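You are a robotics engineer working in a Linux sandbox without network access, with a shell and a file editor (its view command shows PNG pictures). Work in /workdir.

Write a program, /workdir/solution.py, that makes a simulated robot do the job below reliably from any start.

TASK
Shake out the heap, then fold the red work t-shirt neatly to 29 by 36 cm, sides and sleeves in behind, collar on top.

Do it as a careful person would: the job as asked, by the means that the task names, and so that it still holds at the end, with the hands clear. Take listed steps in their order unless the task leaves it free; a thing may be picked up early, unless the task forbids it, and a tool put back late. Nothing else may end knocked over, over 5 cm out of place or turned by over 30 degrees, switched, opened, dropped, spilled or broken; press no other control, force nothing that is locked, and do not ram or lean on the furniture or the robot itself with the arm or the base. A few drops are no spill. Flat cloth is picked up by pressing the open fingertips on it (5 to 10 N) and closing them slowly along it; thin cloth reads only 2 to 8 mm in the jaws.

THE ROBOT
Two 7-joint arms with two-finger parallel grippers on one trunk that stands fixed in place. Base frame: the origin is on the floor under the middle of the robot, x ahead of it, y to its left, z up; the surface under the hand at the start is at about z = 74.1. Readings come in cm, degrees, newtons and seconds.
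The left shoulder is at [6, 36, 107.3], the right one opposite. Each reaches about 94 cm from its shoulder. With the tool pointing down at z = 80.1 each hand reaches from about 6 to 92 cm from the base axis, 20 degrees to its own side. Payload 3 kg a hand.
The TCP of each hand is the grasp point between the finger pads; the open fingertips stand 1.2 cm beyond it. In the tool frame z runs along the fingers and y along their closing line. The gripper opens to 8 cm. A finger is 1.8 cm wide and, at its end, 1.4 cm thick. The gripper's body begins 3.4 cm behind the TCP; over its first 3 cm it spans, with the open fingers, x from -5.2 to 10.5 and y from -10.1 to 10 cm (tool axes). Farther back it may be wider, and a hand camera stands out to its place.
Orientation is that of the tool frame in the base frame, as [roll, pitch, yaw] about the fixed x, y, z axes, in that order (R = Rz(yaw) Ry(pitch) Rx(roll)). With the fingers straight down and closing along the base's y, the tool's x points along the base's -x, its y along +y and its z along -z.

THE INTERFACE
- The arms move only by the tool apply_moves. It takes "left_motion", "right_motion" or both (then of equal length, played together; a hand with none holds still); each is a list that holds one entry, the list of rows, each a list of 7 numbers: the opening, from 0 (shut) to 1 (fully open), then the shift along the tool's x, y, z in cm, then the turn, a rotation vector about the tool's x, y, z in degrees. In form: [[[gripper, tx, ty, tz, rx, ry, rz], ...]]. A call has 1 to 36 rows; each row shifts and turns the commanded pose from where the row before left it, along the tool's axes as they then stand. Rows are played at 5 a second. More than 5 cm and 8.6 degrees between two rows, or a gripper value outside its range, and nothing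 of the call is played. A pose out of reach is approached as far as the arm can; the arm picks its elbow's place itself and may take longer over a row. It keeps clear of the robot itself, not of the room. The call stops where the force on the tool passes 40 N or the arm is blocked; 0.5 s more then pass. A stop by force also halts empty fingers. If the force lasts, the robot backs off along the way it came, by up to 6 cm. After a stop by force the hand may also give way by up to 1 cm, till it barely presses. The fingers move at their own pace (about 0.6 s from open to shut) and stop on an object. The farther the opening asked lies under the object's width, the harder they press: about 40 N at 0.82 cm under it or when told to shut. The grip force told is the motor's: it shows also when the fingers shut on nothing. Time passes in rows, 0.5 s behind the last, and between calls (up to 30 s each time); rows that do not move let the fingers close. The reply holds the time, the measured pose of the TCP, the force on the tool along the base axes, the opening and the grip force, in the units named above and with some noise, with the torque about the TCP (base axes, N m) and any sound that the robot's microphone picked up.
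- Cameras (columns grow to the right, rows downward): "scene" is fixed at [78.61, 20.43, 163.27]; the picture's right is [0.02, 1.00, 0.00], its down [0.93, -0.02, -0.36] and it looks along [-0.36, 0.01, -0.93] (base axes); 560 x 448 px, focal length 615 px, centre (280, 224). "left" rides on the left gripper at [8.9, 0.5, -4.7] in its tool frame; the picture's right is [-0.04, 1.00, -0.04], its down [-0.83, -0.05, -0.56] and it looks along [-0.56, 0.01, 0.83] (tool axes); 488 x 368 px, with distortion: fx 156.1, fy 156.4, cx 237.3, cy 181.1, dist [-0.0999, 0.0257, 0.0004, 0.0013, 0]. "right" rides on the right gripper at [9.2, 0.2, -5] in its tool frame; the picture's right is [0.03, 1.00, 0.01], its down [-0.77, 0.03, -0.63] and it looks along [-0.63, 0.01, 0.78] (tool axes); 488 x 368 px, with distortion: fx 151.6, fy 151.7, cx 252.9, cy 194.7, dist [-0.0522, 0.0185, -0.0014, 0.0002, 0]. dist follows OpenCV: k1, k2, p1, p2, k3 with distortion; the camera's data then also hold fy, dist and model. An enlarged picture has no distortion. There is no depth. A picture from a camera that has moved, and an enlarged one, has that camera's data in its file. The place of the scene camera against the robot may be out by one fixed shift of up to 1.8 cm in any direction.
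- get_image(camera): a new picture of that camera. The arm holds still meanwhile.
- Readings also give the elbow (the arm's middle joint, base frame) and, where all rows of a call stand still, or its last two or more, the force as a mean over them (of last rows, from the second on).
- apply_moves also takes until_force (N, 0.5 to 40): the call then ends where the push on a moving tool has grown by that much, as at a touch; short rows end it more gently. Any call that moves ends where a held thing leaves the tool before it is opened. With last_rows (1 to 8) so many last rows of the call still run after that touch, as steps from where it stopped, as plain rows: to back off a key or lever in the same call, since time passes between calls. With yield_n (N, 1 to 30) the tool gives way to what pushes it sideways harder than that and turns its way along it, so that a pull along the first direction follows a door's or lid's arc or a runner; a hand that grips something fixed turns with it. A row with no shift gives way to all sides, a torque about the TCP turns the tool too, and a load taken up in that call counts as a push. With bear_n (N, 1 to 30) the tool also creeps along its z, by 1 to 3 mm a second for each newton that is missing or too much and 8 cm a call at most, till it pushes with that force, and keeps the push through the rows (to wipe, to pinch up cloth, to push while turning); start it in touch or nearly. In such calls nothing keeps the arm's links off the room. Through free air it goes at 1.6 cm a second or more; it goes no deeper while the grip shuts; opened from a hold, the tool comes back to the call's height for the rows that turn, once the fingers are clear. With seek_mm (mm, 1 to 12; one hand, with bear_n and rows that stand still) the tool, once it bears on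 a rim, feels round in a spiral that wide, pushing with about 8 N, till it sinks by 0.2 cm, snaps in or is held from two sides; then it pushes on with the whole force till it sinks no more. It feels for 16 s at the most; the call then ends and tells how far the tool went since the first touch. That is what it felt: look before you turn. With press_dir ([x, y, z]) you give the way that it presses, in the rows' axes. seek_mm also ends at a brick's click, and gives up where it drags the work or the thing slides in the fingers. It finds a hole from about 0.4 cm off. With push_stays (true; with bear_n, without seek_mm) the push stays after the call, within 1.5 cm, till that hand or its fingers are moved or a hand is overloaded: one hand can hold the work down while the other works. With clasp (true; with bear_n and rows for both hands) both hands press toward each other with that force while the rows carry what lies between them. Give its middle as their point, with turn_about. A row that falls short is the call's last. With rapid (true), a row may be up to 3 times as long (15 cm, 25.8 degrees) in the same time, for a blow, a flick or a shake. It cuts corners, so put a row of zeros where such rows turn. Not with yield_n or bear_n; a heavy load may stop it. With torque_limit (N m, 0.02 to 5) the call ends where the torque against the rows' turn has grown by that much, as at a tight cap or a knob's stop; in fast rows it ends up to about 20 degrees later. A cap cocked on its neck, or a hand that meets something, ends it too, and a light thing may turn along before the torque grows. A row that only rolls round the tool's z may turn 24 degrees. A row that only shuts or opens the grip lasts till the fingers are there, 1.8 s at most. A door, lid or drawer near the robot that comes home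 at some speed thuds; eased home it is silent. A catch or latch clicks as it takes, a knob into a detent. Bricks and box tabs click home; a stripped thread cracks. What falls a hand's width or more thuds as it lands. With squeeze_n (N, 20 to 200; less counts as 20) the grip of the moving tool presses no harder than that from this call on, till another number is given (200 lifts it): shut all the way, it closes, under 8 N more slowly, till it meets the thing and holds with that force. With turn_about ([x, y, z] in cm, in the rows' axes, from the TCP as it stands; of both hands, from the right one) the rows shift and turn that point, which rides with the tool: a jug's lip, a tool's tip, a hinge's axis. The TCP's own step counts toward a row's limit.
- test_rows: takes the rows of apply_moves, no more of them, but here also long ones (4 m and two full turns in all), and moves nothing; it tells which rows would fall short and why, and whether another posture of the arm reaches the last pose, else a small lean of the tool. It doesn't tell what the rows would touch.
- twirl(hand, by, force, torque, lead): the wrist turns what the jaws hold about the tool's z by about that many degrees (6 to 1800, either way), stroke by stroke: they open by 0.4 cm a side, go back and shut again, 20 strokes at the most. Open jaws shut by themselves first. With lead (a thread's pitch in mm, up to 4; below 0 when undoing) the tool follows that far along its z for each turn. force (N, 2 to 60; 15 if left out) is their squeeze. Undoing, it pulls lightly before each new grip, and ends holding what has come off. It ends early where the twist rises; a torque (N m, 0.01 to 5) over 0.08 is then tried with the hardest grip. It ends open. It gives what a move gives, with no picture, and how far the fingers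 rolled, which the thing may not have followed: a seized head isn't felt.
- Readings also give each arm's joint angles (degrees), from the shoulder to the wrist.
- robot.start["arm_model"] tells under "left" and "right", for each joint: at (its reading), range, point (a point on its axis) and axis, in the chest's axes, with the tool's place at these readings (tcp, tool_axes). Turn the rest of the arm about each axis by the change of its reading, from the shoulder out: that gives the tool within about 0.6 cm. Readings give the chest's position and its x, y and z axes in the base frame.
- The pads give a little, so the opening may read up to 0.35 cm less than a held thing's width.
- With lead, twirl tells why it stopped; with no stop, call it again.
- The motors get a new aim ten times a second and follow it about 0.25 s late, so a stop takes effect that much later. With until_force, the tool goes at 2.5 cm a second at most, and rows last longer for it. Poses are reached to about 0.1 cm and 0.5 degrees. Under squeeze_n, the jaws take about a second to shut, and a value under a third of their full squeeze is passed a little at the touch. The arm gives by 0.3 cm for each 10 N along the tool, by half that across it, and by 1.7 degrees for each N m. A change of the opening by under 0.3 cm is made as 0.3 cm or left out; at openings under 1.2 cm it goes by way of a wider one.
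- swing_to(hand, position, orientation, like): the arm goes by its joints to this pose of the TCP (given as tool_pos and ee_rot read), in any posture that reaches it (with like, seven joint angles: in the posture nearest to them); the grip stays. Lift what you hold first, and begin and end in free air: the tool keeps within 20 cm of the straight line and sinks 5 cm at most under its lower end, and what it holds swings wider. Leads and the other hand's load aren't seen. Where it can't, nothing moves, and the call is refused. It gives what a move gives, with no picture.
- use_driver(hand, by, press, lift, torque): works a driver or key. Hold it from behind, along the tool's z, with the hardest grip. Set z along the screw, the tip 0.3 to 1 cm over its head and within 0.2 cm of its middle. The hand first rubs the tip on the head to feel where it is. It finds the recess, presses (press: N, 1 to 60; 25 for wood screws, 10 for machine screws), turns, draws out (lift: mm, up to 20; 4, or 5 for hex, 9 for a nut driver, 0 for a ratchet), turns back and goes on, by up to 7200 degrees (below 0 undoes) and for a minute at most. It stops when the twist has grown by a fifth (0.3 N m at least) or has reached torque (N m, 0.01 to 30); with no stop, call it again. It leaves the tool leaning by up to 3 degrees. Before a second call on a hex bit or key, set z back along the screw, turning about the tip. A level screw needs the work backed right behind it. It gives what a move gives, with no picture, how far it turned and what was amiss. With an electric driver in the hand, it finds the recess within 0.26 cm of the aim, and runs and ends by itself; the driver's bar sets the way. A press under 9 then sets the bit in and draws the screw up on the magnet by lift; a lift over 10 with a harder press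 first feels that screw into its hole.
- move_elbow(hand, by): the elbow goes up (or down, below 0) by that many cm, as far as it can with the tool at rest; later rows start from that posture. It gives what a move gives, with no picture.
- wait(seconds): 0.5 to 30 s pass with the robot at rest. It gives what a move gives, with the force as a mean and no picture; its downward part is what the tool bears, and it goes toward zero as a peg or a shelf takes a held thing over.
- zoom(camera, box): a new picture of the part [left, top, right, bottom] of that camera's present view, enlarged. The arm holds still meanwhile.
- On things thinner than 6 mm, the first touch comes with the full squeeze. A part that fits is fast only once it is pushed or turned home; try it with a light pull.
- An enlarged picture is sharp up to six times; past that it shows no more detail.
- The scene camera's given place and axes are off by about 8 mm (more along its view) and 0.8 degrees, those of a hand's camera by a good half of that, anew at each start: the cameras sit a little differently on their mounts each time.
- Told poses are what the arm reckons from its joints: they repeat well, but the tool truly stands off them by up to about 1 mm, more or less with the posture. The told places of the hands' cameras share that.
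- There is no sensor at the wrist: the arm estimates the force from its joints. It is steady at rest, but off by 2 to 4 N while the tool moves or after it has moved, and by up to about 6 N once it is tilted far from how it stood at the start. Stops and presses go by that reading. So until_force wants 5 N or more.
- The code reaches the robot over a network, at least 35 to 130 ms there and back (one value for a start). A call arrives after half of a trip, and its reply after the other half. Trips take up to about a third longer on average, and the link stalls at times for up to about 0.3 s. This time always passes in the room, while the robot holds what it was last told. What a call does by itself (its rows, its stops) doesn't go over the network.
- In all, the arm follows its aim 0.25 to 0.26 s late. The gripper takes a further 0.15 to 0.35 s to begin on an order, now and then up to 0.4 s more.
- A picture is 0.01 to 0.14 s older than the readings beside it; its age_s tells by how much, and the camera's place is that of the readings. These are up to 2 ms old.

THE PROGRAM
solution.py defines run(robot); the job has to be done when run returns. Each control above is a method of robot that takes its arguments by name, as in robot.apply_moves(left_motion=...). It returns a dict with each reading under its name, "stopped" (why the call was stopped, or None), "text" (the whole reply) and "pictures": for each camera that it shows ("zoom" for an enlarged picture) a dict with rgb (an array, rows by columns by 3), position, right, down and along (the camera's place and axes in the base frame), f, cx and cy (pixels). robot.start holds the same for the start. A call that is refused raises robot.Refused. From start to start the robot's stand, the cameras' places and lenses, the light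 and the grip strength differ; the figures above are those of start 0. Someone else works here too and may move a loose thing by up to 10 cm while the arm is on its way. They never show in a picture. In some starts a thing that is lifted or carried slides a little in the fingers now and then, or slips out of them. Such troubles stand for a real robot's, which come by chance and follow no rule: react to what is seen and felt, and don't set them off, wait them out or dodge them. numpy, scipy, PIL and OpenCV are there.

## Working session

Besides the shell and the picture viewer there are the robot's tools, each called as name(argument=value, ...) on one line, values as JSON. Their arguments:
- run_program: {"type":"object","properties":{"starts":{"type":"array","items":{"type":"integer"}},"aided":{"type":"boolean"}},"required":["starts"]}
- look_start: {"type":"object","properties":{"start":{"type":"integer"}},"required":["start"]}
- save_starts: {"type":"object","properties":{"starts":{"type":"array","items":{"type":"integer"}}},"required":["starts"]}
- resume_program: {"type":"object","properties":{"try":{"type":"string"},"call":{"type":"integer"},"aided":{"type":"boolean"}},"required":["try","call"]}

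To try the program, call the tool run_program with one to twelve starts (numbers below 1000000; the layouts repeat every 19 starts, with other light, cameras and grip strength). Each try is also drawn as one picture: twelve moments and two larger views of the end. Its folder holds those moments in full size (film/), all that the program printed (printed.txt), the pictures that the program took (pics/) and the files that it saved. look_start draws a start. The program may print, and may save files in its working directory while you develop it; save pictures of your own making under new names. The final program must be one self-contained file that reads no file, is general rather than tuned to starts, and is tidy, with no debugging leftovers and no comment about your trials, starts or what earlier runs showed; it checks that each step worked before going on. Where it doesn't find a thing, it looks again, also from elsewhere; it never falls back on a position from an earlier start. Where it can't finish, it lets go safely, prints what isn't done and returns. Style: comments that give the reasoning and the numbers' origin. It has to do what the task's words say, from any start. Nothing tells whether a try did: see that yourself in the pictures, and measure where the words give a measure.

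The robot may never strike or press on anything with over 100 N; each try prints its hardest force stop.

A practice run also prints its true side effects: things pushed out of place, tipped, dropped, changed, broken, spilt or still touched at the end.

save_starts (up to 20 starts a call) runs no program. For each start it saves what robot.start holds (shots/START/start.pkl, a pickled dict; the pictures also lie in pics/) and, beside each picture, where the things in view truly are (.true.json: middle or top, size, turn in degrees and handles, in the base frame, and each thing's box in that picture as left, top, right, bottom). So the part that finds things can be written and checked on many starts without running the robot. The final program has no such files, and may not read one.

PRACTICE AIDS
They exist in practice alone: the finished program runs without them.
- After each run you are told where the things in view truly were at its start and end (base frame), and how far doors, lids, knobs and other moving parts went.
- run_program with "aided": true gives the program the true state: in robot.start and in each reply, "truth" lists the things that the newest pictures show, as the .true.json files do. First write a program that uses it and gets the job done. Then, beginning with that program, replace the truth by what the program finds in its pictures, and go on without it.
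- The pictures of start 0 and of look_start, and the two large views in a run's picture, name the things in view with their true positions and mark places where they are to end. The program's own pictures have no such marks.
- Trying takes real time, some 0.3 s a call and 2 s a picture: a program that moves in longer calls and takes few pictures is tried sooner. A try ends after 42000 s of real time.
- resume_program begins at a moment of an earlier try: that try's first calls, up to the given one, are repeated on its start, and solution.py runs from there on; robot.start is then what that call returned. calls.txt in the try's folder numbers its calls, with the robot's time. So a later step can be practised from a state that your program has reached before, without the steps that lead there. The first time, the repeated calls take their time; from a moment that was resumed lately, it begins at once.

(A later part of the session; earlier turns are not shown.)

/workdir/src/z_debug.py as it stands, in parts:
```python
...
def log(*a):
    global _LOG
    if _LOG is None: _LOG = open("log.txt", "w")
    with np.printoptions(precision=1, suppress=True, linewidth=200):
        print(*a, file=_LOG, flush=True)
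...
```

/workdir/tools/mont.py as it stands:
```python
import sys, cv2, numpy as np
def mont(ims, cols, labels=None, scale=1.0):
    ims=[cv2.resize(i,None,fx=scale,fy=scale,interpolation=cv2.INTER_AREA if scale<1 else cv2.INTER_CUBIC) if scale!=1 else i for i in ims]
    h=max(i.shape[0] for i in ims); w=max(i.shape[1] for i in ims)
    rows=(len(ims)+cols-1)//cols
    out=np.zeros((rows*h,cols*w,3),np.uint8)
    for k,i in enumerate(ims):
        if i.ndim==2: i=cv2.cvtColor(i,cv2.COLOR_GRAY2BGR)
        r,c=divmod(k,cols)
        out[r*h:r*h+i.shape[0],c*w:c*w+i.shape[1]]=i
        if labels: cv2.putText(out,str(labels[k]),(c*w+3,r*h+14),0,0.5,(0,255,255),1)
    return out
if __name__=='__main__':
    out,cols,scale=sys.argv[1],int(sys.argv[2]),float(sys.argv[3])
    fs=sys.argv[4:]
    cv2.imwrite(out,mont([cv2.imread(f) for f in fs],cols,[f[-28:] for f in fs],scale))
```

```bash
cd /workdir && for d in runs/012_*; do echo == $d; grep -E "^      T " $d/log.txt | tail -1 | cut -c1-600; cat $d/printed.txt | tail -5; done; python tools/mont.py view/a.png 3 1.0 $(ls runs/012_*/portrait.jpg); ls runs/012_*/portrait.jpg
```

```text
== runs/012_start0
      T {'c': [[10.7, 27.9, 0.7], [9.7, 41.5, 0.1], [19.6, 33.4, 0.9], [27.1, 31.3, -0.0]], 'neck': [8.8, 26.7, 1.6], 'open': 0.28, 'top': 4.5}
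real 3341
== runs/012_start1
      T {'c': [[17.6, 18.8, 1.0], [27.1, 27.4, 0.2], [17.3, 26.7, 0.1], [23.1, 28.7, 3.0]], 'neck': [7.6, 28.8, 0.2], 'open': 0.3, 'top': 4.2}
real 2450
== runs/012_start10
      T {'c': [[1.6, 8.3, 1.2], [31.3, 5.8, 0.2], [54.1, 48.7, 0.1], [11.8, 61.0, 0.6]], 'neck': [25.1, 68.9, 0.2], 'open': 0.8, 'top': 3.4}
real 3936
== runs/012_start11
      T {'c': [[10.7, 21.7, 0.6], [24.7, 30.8, 0.1], [20.6, 27.8, 0.4], [26.2, 29.2, 2.1]], 'neck': [8.4, 28.2, 0.1], 'open': 0.3, 'top': 4.3}
real 3227
== runs/012_start13
      T {'c': [[5.8, 9.3, 1.0], [36.3, 41.8, 1.3], [8.8, 88.9, 0.8], [25.6, 26.9, 0.8]], 'neck': [25.7, 62.7, 0.6], 'open': 0.38, 'top': 3.8}
real 3363
== runs/012_start17
      T {'c': [[9.2, 27.6, 0.5], [25.4, 31.6, 0.2], [17.8, 29.0, 0.1], [28.1, 34.5, 2.0]], 'neck': [8.8, 27.1, 1.0], 'open': 0.28, 'top': 4.5}
real 3378
== runs/012_start18
      T {'c': [[4.9, 11.1, 0.6], [37.1, 43.0, 0.9], [9.5, 90.0, 0.4], [12.8, 26.3, 1.8]], 'neck': [21.8, 62.4, 0.1], 'open': 0.35, 'top': 3.7}
real 3183
== runs/012_start3
      T {'c': [[27.7, 33.9, 0.1], [9.8, 40.1, 0.2], [15.8, 41.9, 0.9], [24.1, 33.0, 0.6]], 'neck': [7.2, 28.4, 0.2], 'open': 0.28, 'top': 4.6}
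real 3188
== runs/012_start4
      T {'c': [[4.5, 89.2, 0.5], [35.3, 57.9, 1.6], [6.4, 9.5, 1.1], [35.1, 54.0, 0.0]], 'neck': [18.2, 21.3, 0.1], 'open': 0.45, 'top': 3.3}
real 3567
== runs/012_start5
      T {'c': [[7.5, 21.2, 0.1], [9.7, 34.4, 0.0], [17.3, 27.6, 0.0], [26.3, 31.8, 1.1]], 'neck': [8.2, 26.7, 1.1], 'open': 0.29, 'top': 4.1}
real 2474
== runs/012_start7
      T {'c': [[10.5, 22.1, 0.5], [24.5, 30.2, 0.1], [19.7, 30.4, 0.1], [22.6, 26.6, 2.7]], 'neck': [7.1, 29.1, 0.2], 'open': 0.31, 'top': 4.9}
real 3671
== runs/012_start8
      T {'c': [[11.9, 20.1, 1.0], [9.5, 39.2, 0.1], [20.9, 29.5, 0.1], [21.6, 32.9, 0.5]], 'neck': [7.4, 29.7, 0.4], 'open': 0.29, 'top': 3.9}
real 3193
runs/012_start0/portrait.jpg
runs/012_start1/portrait.jpg
runs/012_start11/portrait.jpg
runs/012_start17/portrait.jpg
runs/012_start3/portrait.jpg
runs/012_start5/portrait.jpg
runs/012_start7/portrait.jpg
runs/012_start8/portrait.jpg
```

View /workdir/view/a.png

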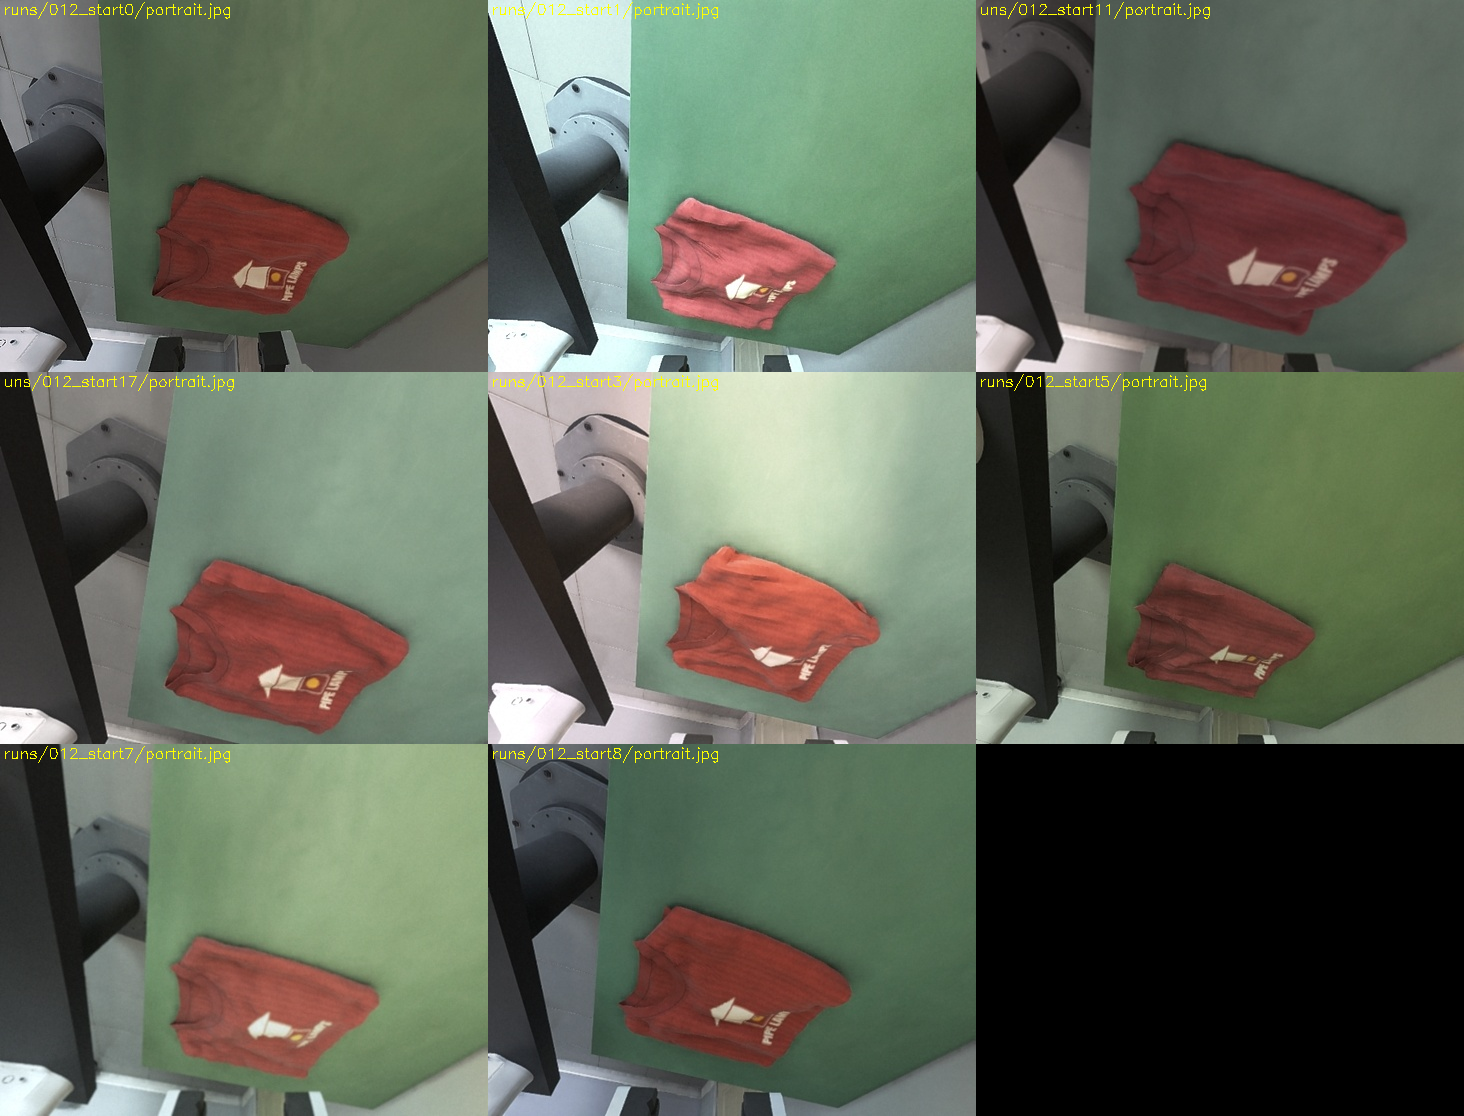

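```bash
cd /workdir && cat tools/big.py; F=""; for s in 0 1 3 5 7 8 11 17; do F="$F $(ls runs/012_start$s/v*.pkl | tail -3)"; done; python tools/big.py 6 1.3b $F; python -c "
from PIL import Image; print(Image.open('view/a.png').size)"
```

```text
import sys; sys.path.insert(0,'/workdir/tools')
from offline import *
g=load_src('src/a_core.py','src/b_eyes.py')
ims=[];labs=[]
for f in sys.argv[3:]:
    v=load_view(g,f); im=canvas(v,boost=sys.argv[2].endswith('b')); draw_truth(v,im)
    ims.append(im[-310:-30,130:540]); labs.append(f"{f.split('/')[-2]} {f.split('/')[-1][:-4]}")
cv2.imwrite('/workdir/view/a.png',mont(ims,int(sys.argv[1]),labs,float(sys.argv[2].rstrip('b'))))
(3198, 1456)
```

View /workdir/view/a.png

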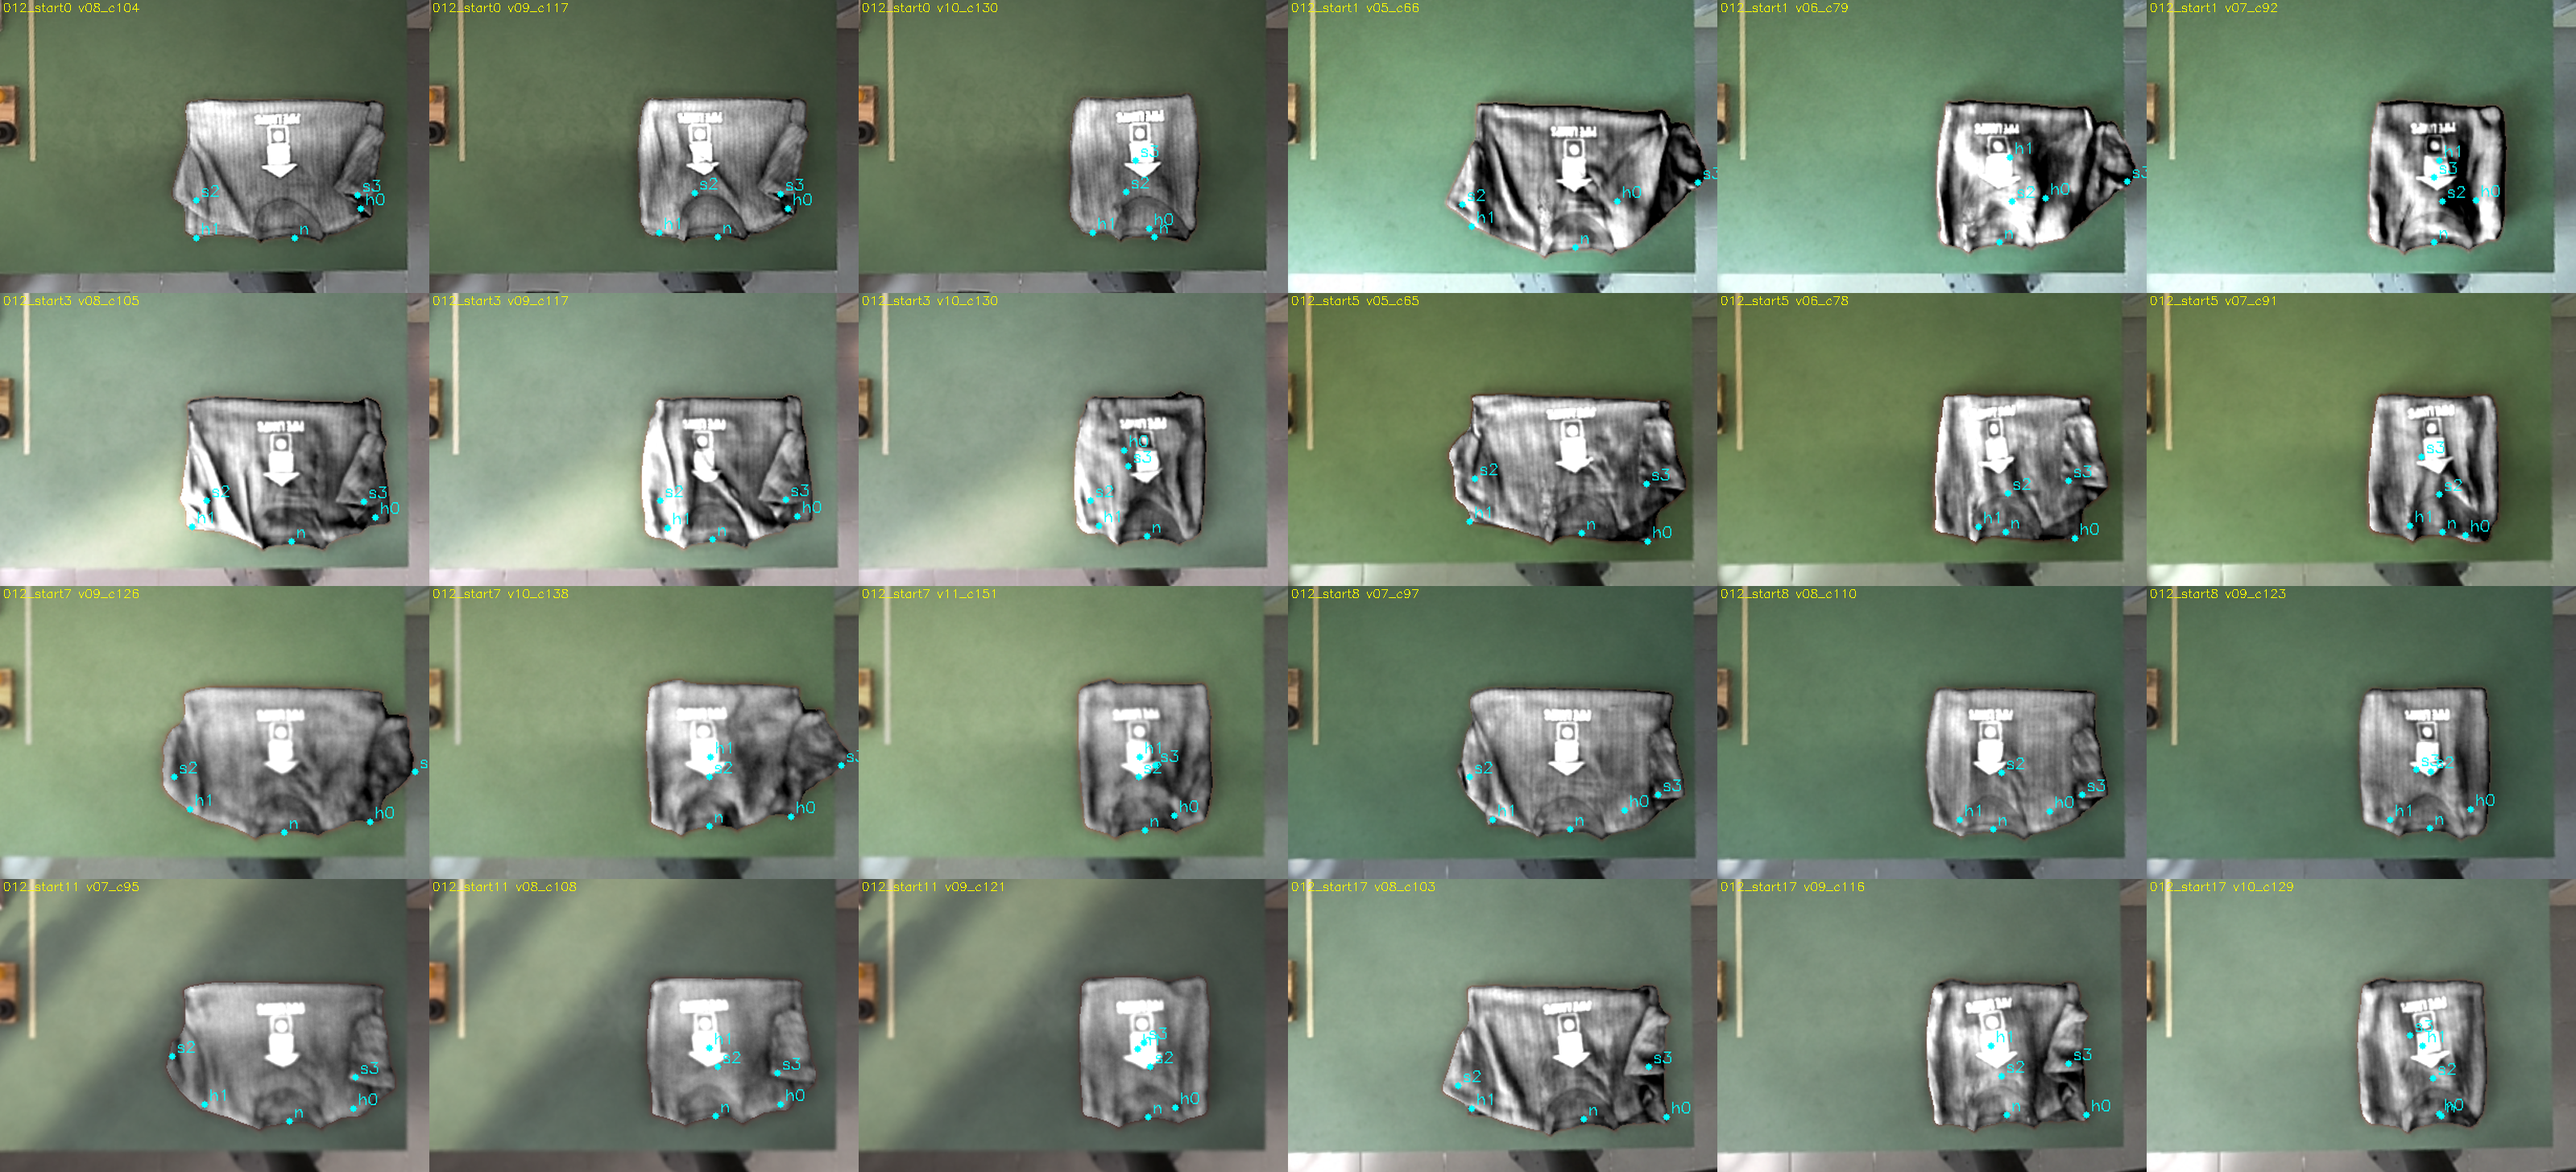

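```bash
cd /workdir && for d in runs/012_*; do echo $d $(grep -oE "'open': [0-9.]+" $d/log.txt | sort -k2 -n | tail -1) $(grep -oE " t=[0-9.]+ real=[0-9]+" $d/log.txt | tail -1); done; ls runs/012_start0/pics | tail -5; ls runs/012_start0/film; python - <<'E'
import json,glob
f=sorted(glob.glob('/workdir/shots/0/pics/*.true.json'))[0]
for t in (lambda d: d if isinstance(d,list) else d.get('things',d))(json.load(open(f))): print(t)
E
```

```text
runs/012_start0 'open': 0.85 t=361.9 real=3341
runs/012_start1 'open': 0.85 t=272.1 real=2450
runs/012_start10 'open': 0.8 t=441.4 real=3936
runs/012_start11 'open': 0.88 t=359.8 real=3227
runs/012_start13 'open': 0.55 t=311.8 real=3363
runs/012_start17 'open': 0.79 t=355.5 real=3378
runs/012_start18 'open': 0.87 t=334.3 real=3183
runs/012_start3 'open': 0.84 t=363.2 real=3188
runs/012_start4 'open': 0.48 t=309.9 real=3567
runs/012_start5 'open': 0.82 t=264.7 real=2474
runs/012_start7 'open': 0.91 t=448.9 real=3671
runs/012_start8 'open': 0.89 t=358.2 real=3193
150_zoom.png
165_zoom.json
165_zoom.png
167_zoom.json
167_zoom.png
00_0s.png
01_21s.png
02_53s.png
03_71s.png
04_88s.png
05_105s.png
06_139s.png
07_170s.png
08_206s.png
09_249s.png
10_307s.png
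11_362s.png
{'name': 'red work t-shirt', 'centre': [66.4, 26.1, 77.9], 'corners': [[48.2, 29.7, 74.9], [59.1, 14.1, 74.3], [76.2, 19.7, 75.1], [73.8, 36.4, 80.8]], 'top_z': 86.5, 'own_corners': [[67.4, 33.2, 74.3], [67.1, 23.2, 74.3], [48.3, 28.9, 74.2], [73.8, 30.1, 74.2]], 'lies_open': 0.14, 'neck': [60.5, 19.2, 74.3], 'box': [123, 140, 206, 244]}
```

View /workdir/runs/012_start8/film.png

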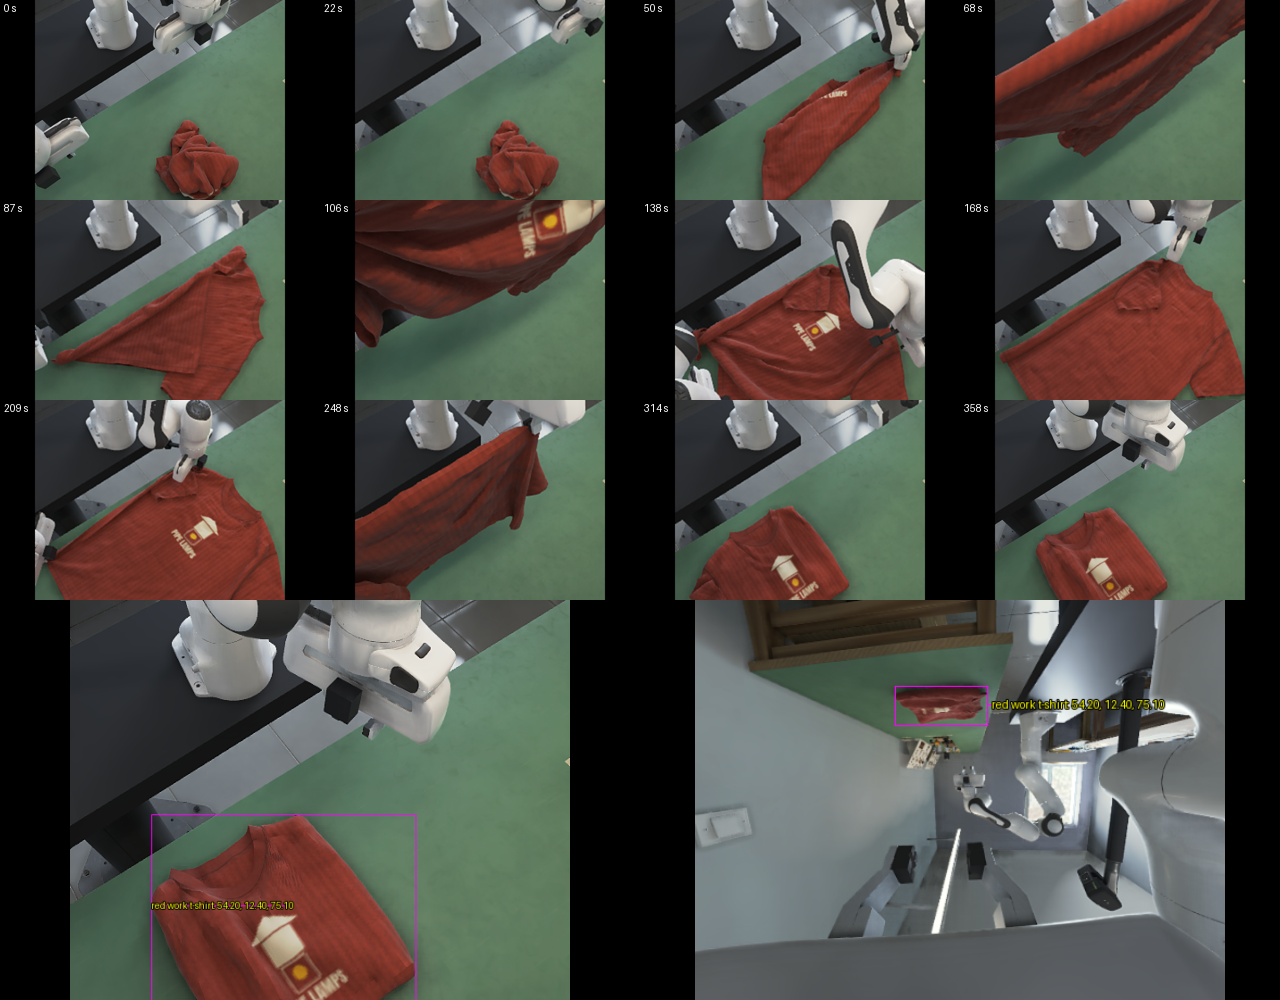

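```bash
cd /workdir && python tools/story.py 0.62 runs/012_start4 runs/012_start10 runs/012_start13 runs/012_start18 runs/012_start0 runs/012_start3; cat tools/story.py | head -40
```

```text
012_start4 m2.28 | rope | MISHAP stopped in row 4 (left hand): the held thing left the | m2.19 | rope | L69.5 | stretch | m1.45 | rope | L75.5 | stretch | m0.69 | rope | L77.8 | stretch | m0.92 | rope | L76.5 | stretch
012_start10 m2.24 | rope | L70.5 | stretch | m0.75 | rope | L78.0 | stretch | m0.47 | rope | L75.5 | stretch | m0.83 | spread | m0.77 | spread | m0.33 | spread | m0.45 | spread | m0.37 | spread
012_start13 m2.56 | rope | L43.0 | rope | MISHAP the left hand holds no cloth | m0.75 | rope | L73.5 | stretch | m0.72 | rope | L72.0 | stretch | m1.29 | rope | L77.5 | stretch | m0.37 | rope | L75.2 | stretch
012_start18 m2.32 | rope | L75.2 | stretch | m0.31 | spread | half_fold | tuck 1 | MISHAP stopped in row 4 (left hand): the held thing left the | m2.19 | rope | L78.2 | stretch | m0.7 | rope | L75.5 | stretch
012_start0 m2.29 | rope | L63.8 | stretch | m0.63 | rope | L78.0 | stretch | m0.27 | spread | m0.24 | spread | half_fold | tuck 1 | tuck -1
012_start3 m2.33 | rope | L76.2 | stretch | m0.32 | rope | L76.5 | stretch | m0.39 | spread | m0.27 | spread | half_fold | tuck 1 | tuck -1
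"""One row per try: all full looks (repeats dropped). usage: story.py scale dirs..."""
import sys,glob,cv2,numpy as np,re
sys.path.insert(0,'/workdir/tools')
from mont import mont
sc=float(sys.argv[1]); rows=[]
for d in sys.argv[2:]:
    fs=[f for f in sorted(glob.glob(d+'/v*.jpg'))]
    ims=[(f,cv2.imread(f)) for f in fs]; ims=[(f,i) for f,i in ims if i.shape[1]>500]
    if 'c9.' in ims[0][0] or 'c10.' in ims[0][0]: ims=ims[1:]
    keep=[]
    red=lambda i:(i[...,2].astype(int)>i[...,1]*1.3)
    for f,i in ims:
        if keep and (red(i)^red(keep[-1][1])).sum()<3000: keep[-1]=(f,i)
        else: keep.append((f,i))
    rows.append([(d.split('start')[-1]+' '+f.split('/')[-1][:-4],i[-330:-10,110:540]) for f,i in keep[-9:]])
    items=[re.sub(r'\s+',' ',l.strip())[:60] if not l.startswith(('  FIT','  HANG')) else ('m'+re.search(r'misfit (\S+)',l).group(1) if 'FIT' in l else 'L'+l.split()[-1]) for l in open(d+'/log.txt') if l.startswith(('ACT','MISHAP','Traceback','  FIT','  HANG'))]
    print(d.split('/')[-1], ' | '.join(items).replace('ACT ','')[:420])
n=max(map(len,rows)); blank=('',np.zeros((320,430,3),np.uint8))
flat=[x for r in rows for x in r+[blank]*(n-len(r))]
cv2.imwrite('/workdir/view/a.png',mont([x[1] for x in flat],n,[x[0] for x in flat],sc))
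```

View /workdir/view/a.png

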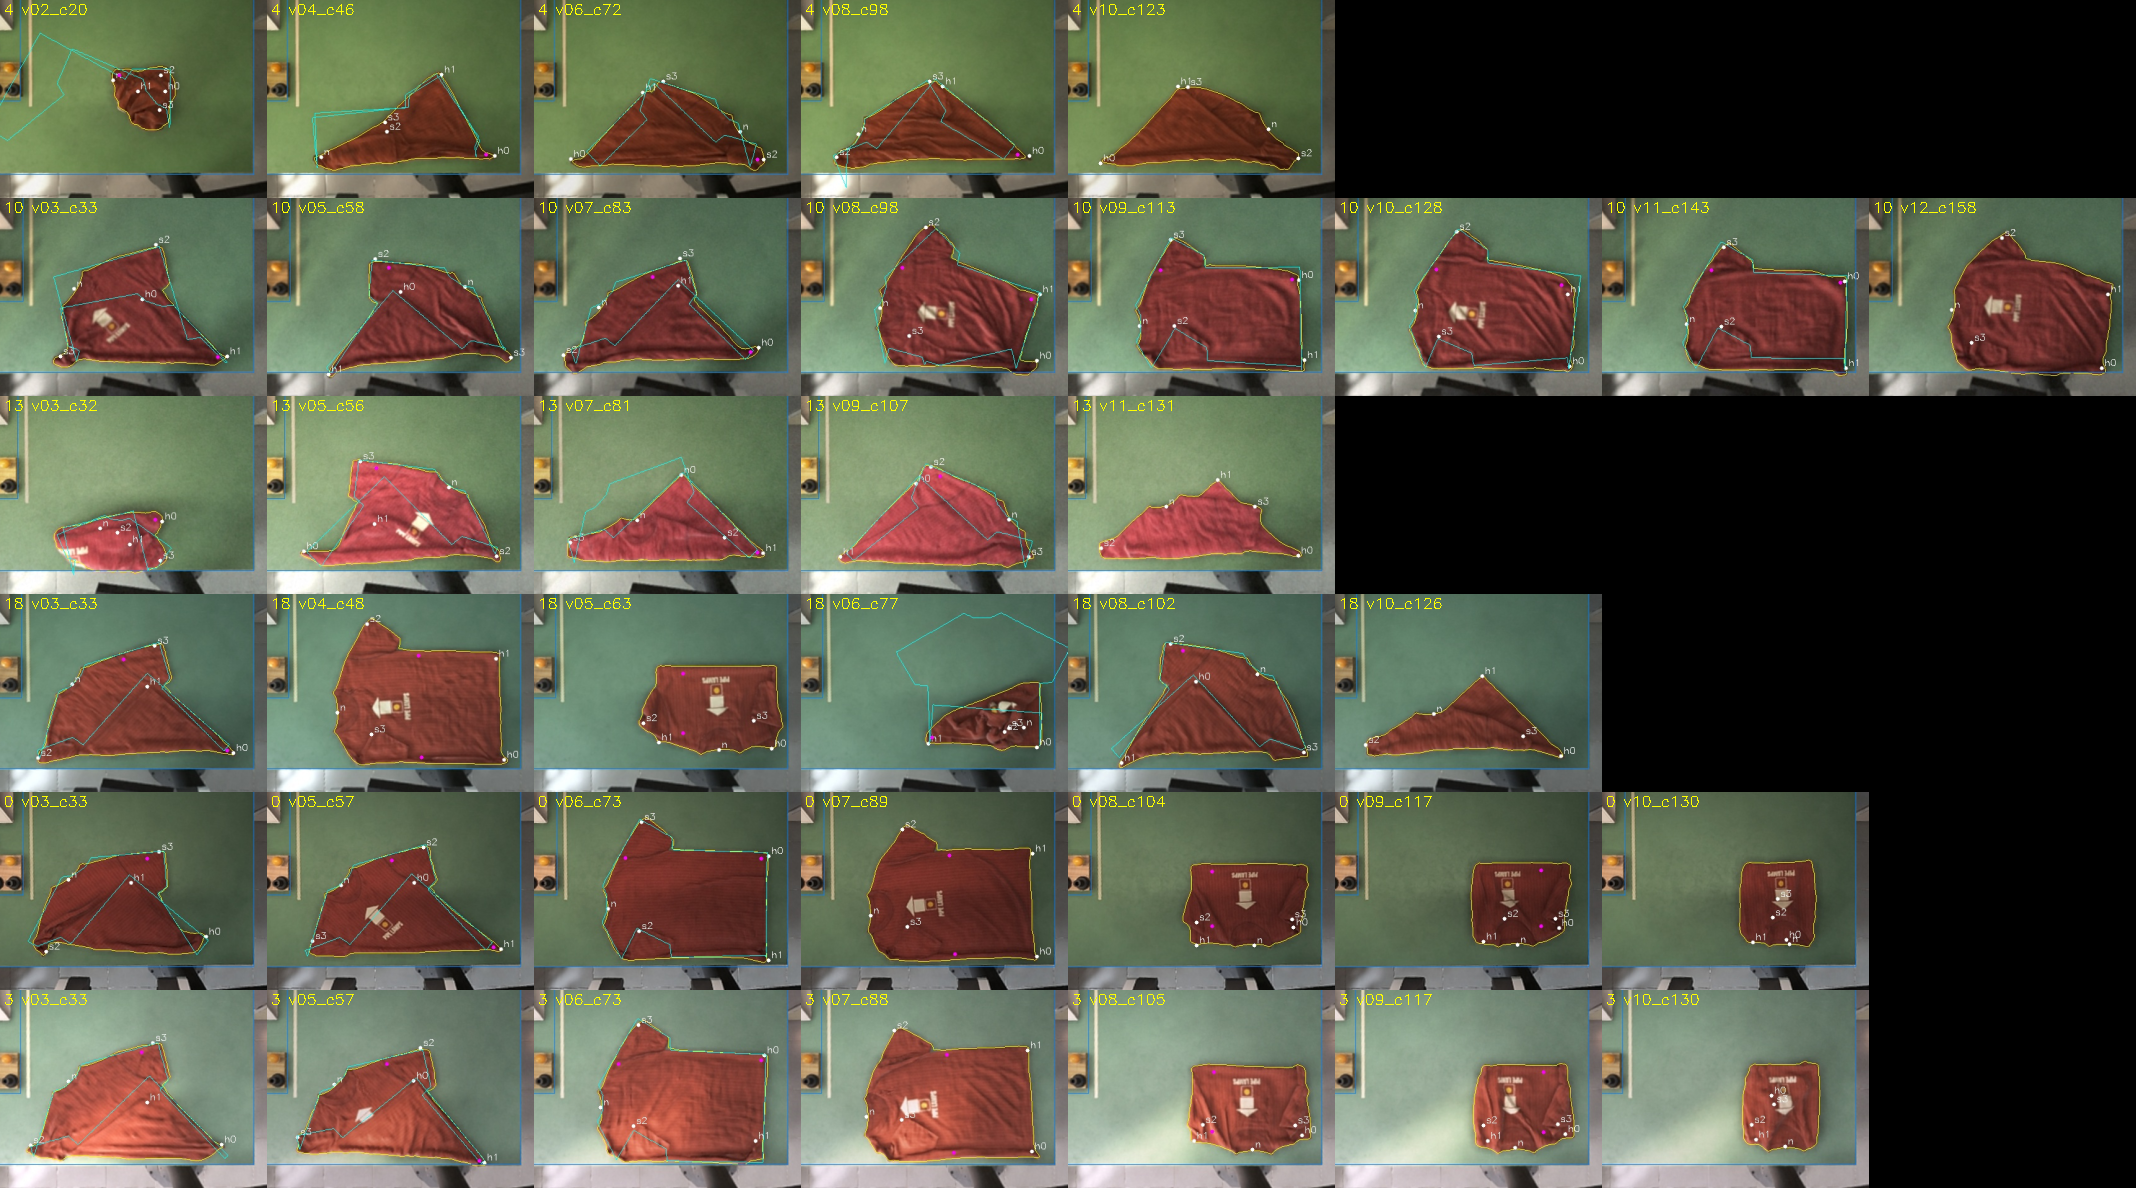

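```bash
cd /workdir && python - <<'E'
import re,glob
for s in (0,1,3,5,7,8,11,17,18):
    L=open(f'runs/012_start{s}/log.txt').read().split('\n')
    act=None
    for i,l in enumerate(L):
        if l.startswith('ACT'): act=l
        if act and ('tuck' in act or 'half' in act) and l.startswith('[') and 'apply_moves' in l and (('pinch' in l and '[3, 3] {}' in l) or re.search(r'tuck/play',l) or 'fling/play' in l):
            g=[re.search(r'^\s+(\w) (\[.*?\]) F (\[.*?\]) gap (\S+)',x) for x in L[i+1:i+5]]
            print(s,act[4:],l.split()[2][-14:],' '.join(f"{m.group(1)} z={eval(m.group(2))[2]} Fz={eval(m.group(3))[2]} gap={m.group(4)}" for m in g if m))
E
grep -E "LAY|ACT spread" runs/012_start10/log.txt | tail -11; ls exp/sim; sed -n 1,60p exp/sim/chain.py
```

```text
0 half_fold alf/pinch/play l z=1.5 Fz=5.9 gap=0.34 r z=1.5 Fz=5.7 gap=0.5
0 half_fold alf/fling/play l z=2.3 Fz=1.6 gap=0.34 r z=2.3 Fz=2.1 gap=0.5
0 tuck 1 uck/pinch/play l z=1.7 Fz=7.9 gap=0.41 r z=1.8 Fz=7.3 gap=0.46
0 tuck 1 step/tuck/play l z=3.0 Fz=1.3 gap=0.41 r z=2.9 Fz=0.5 gap=0.44
0 tuck -1 uck/pinch/play l z=1.8 Fz=7.2 gap=0.7 r z=1.8 Fz=9.9 gap=0.66
0 tuck -1 step/tuck/play l z=3.0 Fz=2.9 gap=0.7 r z=3.0 Fz=1.2 gap=0.65
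1 half_fold alf/pinch/play l z=1.4 Fz=2.8 gap=0.85 r z=1.7 Fz=7.0 gap=0.33
1 half_fold alf/fling/play l z=2.4 Fz=-0.6 gap=0.41 r z=2.4 Fz=2.5 gap=0.3
1 tuck 1 uck/pinch/play l z=1.7 Fz=4.4 gap=0.78 r z=1.9 Fz=8.9 gap=0.33
1 tuck 1 step/tuck/play l z=3.0 Fz=-2.8 gap=0.78 r z=2.9 Fz=0.7 gap=0.33
1 tuck -1 uck/pinch/play l z=1.7 Fz=3.8 gap=0.44 r z=1.9 Fz=11.4 gap=0.85
1 tuck -1 step/tuck/play l z=3.0 Fz=0.5 gap=0.41 r z=2.9 Fz=0.8 gap=0.81
3 half_fold alf/pinch/play l z=1.5 Fz=1.0 gap=1.74 r z=1.7 Fz=2.7 gap=1.71
3 half_fold alf/fling/play l z=2.3 Fz=1.9 gap=0.35 r z=2.3 Fz=2.2 gap=0.32
3 tuck 1 uck/pinch/play l z=1.6 Fz=6.1 gap=0.35 r z=1.9 Fz=5.7 gap=0.64
3 tuck 1 step/tuck/play l z=3.0 Fz=-0.9 gap=0.32 r z=3.0 Fz=0.5 gap=0.64
3 tuck -1 uck/pinch/play l z=1.8 Fz=6.0 gap=0.78 r z=1.9 Fz=11.8 gap=0.35
3 tuck -1 step/tuck/play l z=3.0 Fz=0.8 gap=0.75 r z=2.8 Fz=-0.6 gap=0.35
5 half_fold alf/pinch/play l z=1.5 Fz=4.6 gap=0.82 r z=1.6 Fz=6.6 gap=0.38
5 half_fold alf/fling/play l z=2.2 Fz=0.1 gap=0.36 r z=2.2 Fz=3.4 gap=0.36
5 tuck 1 uck/pinch/play l z=1.7 Fz=7.8 gap=0.61 r z=1.8 Fz=8.1 gap=0.53
5 tuck 1 step/tuck/play l z=2.9 Fz=0.1 gap=0.53 r z=2.9 Fz=0.9 gap=0.53
5 tuck -1 uck/pinch/play l z=1.7 Fz=7.4 gap=0.84 r z=1.9 Fz=8.2 gap=0.82
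5 tuck -1 step/tuck/play l z=2.9 Fz=2.1 gap=0.38 r z=3.0 Fz=1.8 gap=0.48
7 half_fold alf/pinch/play l z=1.5 Fz=4.5 gap=0.59 r z=1.5 Fz=4.5 gap=0.37
7 half_fold alf/fling/play l z=2.3 Fz=0.8 gap=0.37 r z=2.3 Fz=0.6 gap=0.34
7 tuck 1 uck/pinch/play l z=1.7 Fz=8.6 gap=0.9 r z=1.8 Fz=5.9 gap=0.37
7 tuck 1 step/tuck/play l z=3.2 Fz=0.8 gap=0.53 r z=3.0 Fz=1.0 gap=0.37
7 tuck -1 uck/pinch/play l z=1.7 Fz=6.8 gap=0.78 r z=1.8 Fz=10.1 gap=0.56
7 tuck -1 step/tuck/play l z=3.0 Fz=0.5 gap=0.74 r z=2.9 Fz=0.9 gap=0.56
8 half_fold alf/pinch/play l z=1.5 Fz=3.6 gap=0.33 r z=1.7 Fz=8.4 gap=0.4
8 half_fold alf/fling/play l z=2.2 Fz=0.2 gap=0.32 r z=2.2 Fz=0.8 gap=0.38
8 tuck 1 uck/pinch/play l z=1.6 Fz=6.7 gap=0.33 r z=2.0 Fz=8.6 gap=0.87
8 tuck 1 step/tuck/play l z=3.0 Fz=-0.5 gap=0.32 r z=2.9 Fz=0.2 gap=0.82
8 tuck -1 uck/pinch/play l z=1.7 Fz=4.6 gap=0.53 r z=2.1 Fz=11.0 gap=0.89
8 tuck -1 step/tuck/play l z=3.0 Fz=-0.8 gap=0.53 r z=3.0 Fz=3.4 gap=0.85
11 half_fold alf/pinch/play l z=1.5 Fz=4.5 gap=0.36 r z=1.6 Fz=5.4 gap=0.72
11 half_fold alf/fling/play l z=2.3 Fz=3.1 gap=0.36 r z=2.3 Fz=0.8 gap=0.42
11 tuck 1 uck/pinch/play l z=1.6 Fz=9.9 gap=0.63 r z=1.9 Fz=5.1 gap=0.33
11 tuck 1 step/tuck/play l z=3.0 Fz=2.4 gap=0.63 r z=2.8 Fz=0.8 gap=0.33
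11 tuck -1 uck/pinch/play l z=1.7 Fz=9.5 gap=0.51 r z=1.9 Fz=9.5 gap=0.78
11 tuck -1 step/tuck/play l z=2.9 Fz=2.9 gap=0.51 r z=3.0 Fz=0.6 gap=0.75
17 half_fold alf/pinch/play l z=1.5 Fz=5.6 gap=0.35 r z=1.7 Fz=9.7 gap=0.39
17 half_fold alf/fling/play l z=2.2 Fz=1.0 gap=0.35 r z=2.2 Fz=4.0 gap=0.35
17 tuck 1 uck/pinch/play l z=1.7 Fz=6.5 gap=0.53 r z=1.9 Fz=7.3 gap=0.32
17 tuck 1 step/tuck/play l z=2.9 Fz=2.7 gap=0.51 r z=2.9 Fz=-0.7 gap=0.32
17 tuck -1 uck/pinch/play l z=1.7 Fz=7.9 gap=0.62 r z=1.9 Fz=9.1 gap=0.51
17 tuck -1 step/tuck/play l z=3.0 Fz=3.3 gap=0.62 r z=2.9 Fz=0.0 gap=0.48
18 half_fold alf/pinch/play l z=1.5 Fz=6.3 gap=0.36 r z=1.6 Fz=5.6 gap=0.35
18 half_fold alf/fling/play l z=2.2 Fz=-0.3 gap=0.35 r z=2.3 Fz=1.2 gap=0.32
18 tuck 1 uck/pinch/play l z=1.7 Fz=7.4 gap=0.84 r z=1.9 Fz=7.2 gap=0.86
18 tuck 1 step/tuck/play l z=12.3 Fz=-1.5 gap=0.0 r z=12.1 Fz=-0.1 gap=0.3
ACT spread
    LAY [61.5 62.7 65. ] [47.  9. 65.]
    LAY [60.  62.7 59.5] [45.5  9.  59.5]
    LAY [58.  62.7 52. ] [43.4  9.  52. ]
    LAY [49.8 62.7 44.1] [41.3  9.  44.1]
    LAY [41.5 62.7 36.3] [39.2  9.  36.3]
    LAY [33.2 62.7 28.5] [31.7  9.  28.5]
    LAY [25.  62.7 20.7] [23.5  9.  20.7]
    LAY [16.8 62.7 12.8] [15.2  9.  12.8]
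    LAY [ 8.5 62.7  5. ] [7. 9. 5.]
    LAY [ 4.5 62.7  2.2] [3.  9.  2.2]
chain.py
lay1.py
lay2.py
lay3.py
tuck1.py
"""Own 2D model of a cloth strip, for path design."""
import mujoco, numpy as np, cv2
def build(strips, ds=1.25, lg=2.2, mu=0.6, muc=0.5, air=1.2, visc=0.0):
    w=0.18*0.45*9.81; B=w*(lg/100)**3; d=ds/100; k=B/d; m=0.18*0.45*d
    bodies=''
    for j,(x0,z0,L) in enumerate(strips):
        n=int(round(L/ds)); s=''
        for i in range(n):
            jt='<joint type="slide" axis="1 0 0"/><joint type="slide" axis="0 0 1"/><joint axis="0 1 0"/>' if i==0 else f'<joint axis="0 1 0" stiffness="{k}" damping="{k*0.02}" armature="1e-8"/>'
            pos=f'{x0/100} 0 {z0/100}' if i==0 else f'{d} 0 0'
            s+=f'<body name="b{j}_{i}" pos="{pos}">{jt}<geom type="box" pos="{d/2} 0 0" size="{d/2} .225 .001" mass="{m}" contype="0" conaffinity="0"/><geom type="capsule" fromto="0 0 0 {d} 0 0" size=".0012" mass="0" friction="{muc}"/><site name="s{j}_{i}"/>'
        s+=f'<site name="s{j}_{n}" pos="{d} 0 0"/>'+'</body>'*n; bodies+=s
    return f'''<mujoco><option timestep="0.001" integrator="implicitfast" density="{air}" viscosity="{visc}" cone="elliptic" impratio="5" iterations="30"/>
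<default><geom solref="0.003 1"/></default><worldbody><geom type="plane" size="2 2 1" friction="{mu}" priority="1"/>
<body name="a" mocap="true"><site name="a"/></body><body name="b" mocap="true"><site name="b"/></body>{bodies}</worldbody><equality>EQ</equality></mujoco>'''
class Sim:
    def __init__(s,strips,pins,**k):
        s.ds=k.get('ds',1.25)
        eq=''.join(f'<connect site1="s{j}_{i}" site2="{t}" solref="0.003 1"/>' for j,i,t in pins)
        s.m=mujoco.MjModel.from_xml_string(build(strips,**k).replace('EQ',eq)); s.d=mujoco.MjData(s.m)
        s.ids=[[s.m.site(f's{j}_{i}').id for i in range(int(round(L/s.ds))+1)] for j,(_,_,L) in enumerate(strips)]
        s.frames=[]; s.p=None
    def shape(s): return [s.d.site_xpos[i][:,[0,2]]*100 for i in s.ids]
    def start(s,p): s.p=np.array(p,float); s.f1=s.p.copy(); s.f2=s.p.copy()
    def rows(s,pts):
        """pts: (x,z,gap) of the fingertips, one per 0.2 s"""
        for q in pts:
            q=np.array(q,float)
            for i in range(40):
                a=s.p+(q-s.p)*(i+1)/40; s.f1+=(a-s.f1)*0.005/0.06; s.f2+=(s.f1-s.f2)*0.005/0.06
                x,z,g=s.f2/100; s.d.mocap_pos[0]=[x-g/2,0,z]; s.d.mocap_pos[1]=[x+g/2,0,z]
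                mujoco.mj_step(s.m,s.d,5)
            s.p=q; s.frames.append(s.shape())
    def go(s,x,z,step=4.8,g=None):
        q=np.array([x,z,s.p[2] if g is None else g]); n=max(1,int(np.ceil(np.linalg.norm(q-s.p)/step)))
        s.rows([s.p+(q-s.p)*(i+1)/n for i in range(n)])
    def hold(s,n): s.rows([s.p]*n)
    def free(s): s.d.eq_active[:]=0; s.hold(5)
def draw(frames,label='',x=(-10,75),zmax=65,sc=6):
    im=np.full((int((zmax+2)*sc),int((x[1]-x[0])*sc),3),255,np.uint8)
    for gx in range(int(np.ceil(x[0]/10))*10,int(x[1]),10): cv2.line(im,(int((gx-x[0])*sc),0),(int((gx-x[0])*sc),im.shape[0]),(150,150,150) if gx==0 else (225,225,225))
    for i,f in enumerate(frames):
        last=i==len(frames)-1; t=i/len(frames)
        for j,c in enumerate(f):
            cv2.polylines(im,[np.int32(np.c_[(c[:,0]-x[0])*sc,(zmax-c[:,1])*sc]*16)],False,((0,0,0) if j==0 else (0,0,220)) if last else (255-100*t,200,100+150*t),1,cv2.LINE_AA,4)
    cv2.putText(im,label,(3,14),0,0.45,(0,0,0)); cv2.rectangle(im,(0,0),(im.shape[1]-1,im.shape[0]-1),(0,0,0)); return im
def sheet(ims,cols,path='/workdir/view/a.png'):
    ims=ims+[np.full_like(ims[0],255)]*(-len(ims)%cols)
    cv2.imwrite(path,np.vstack([np.hstack(ims[i:i+cols]) for i in range(0,len(ims),cols)]))
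```

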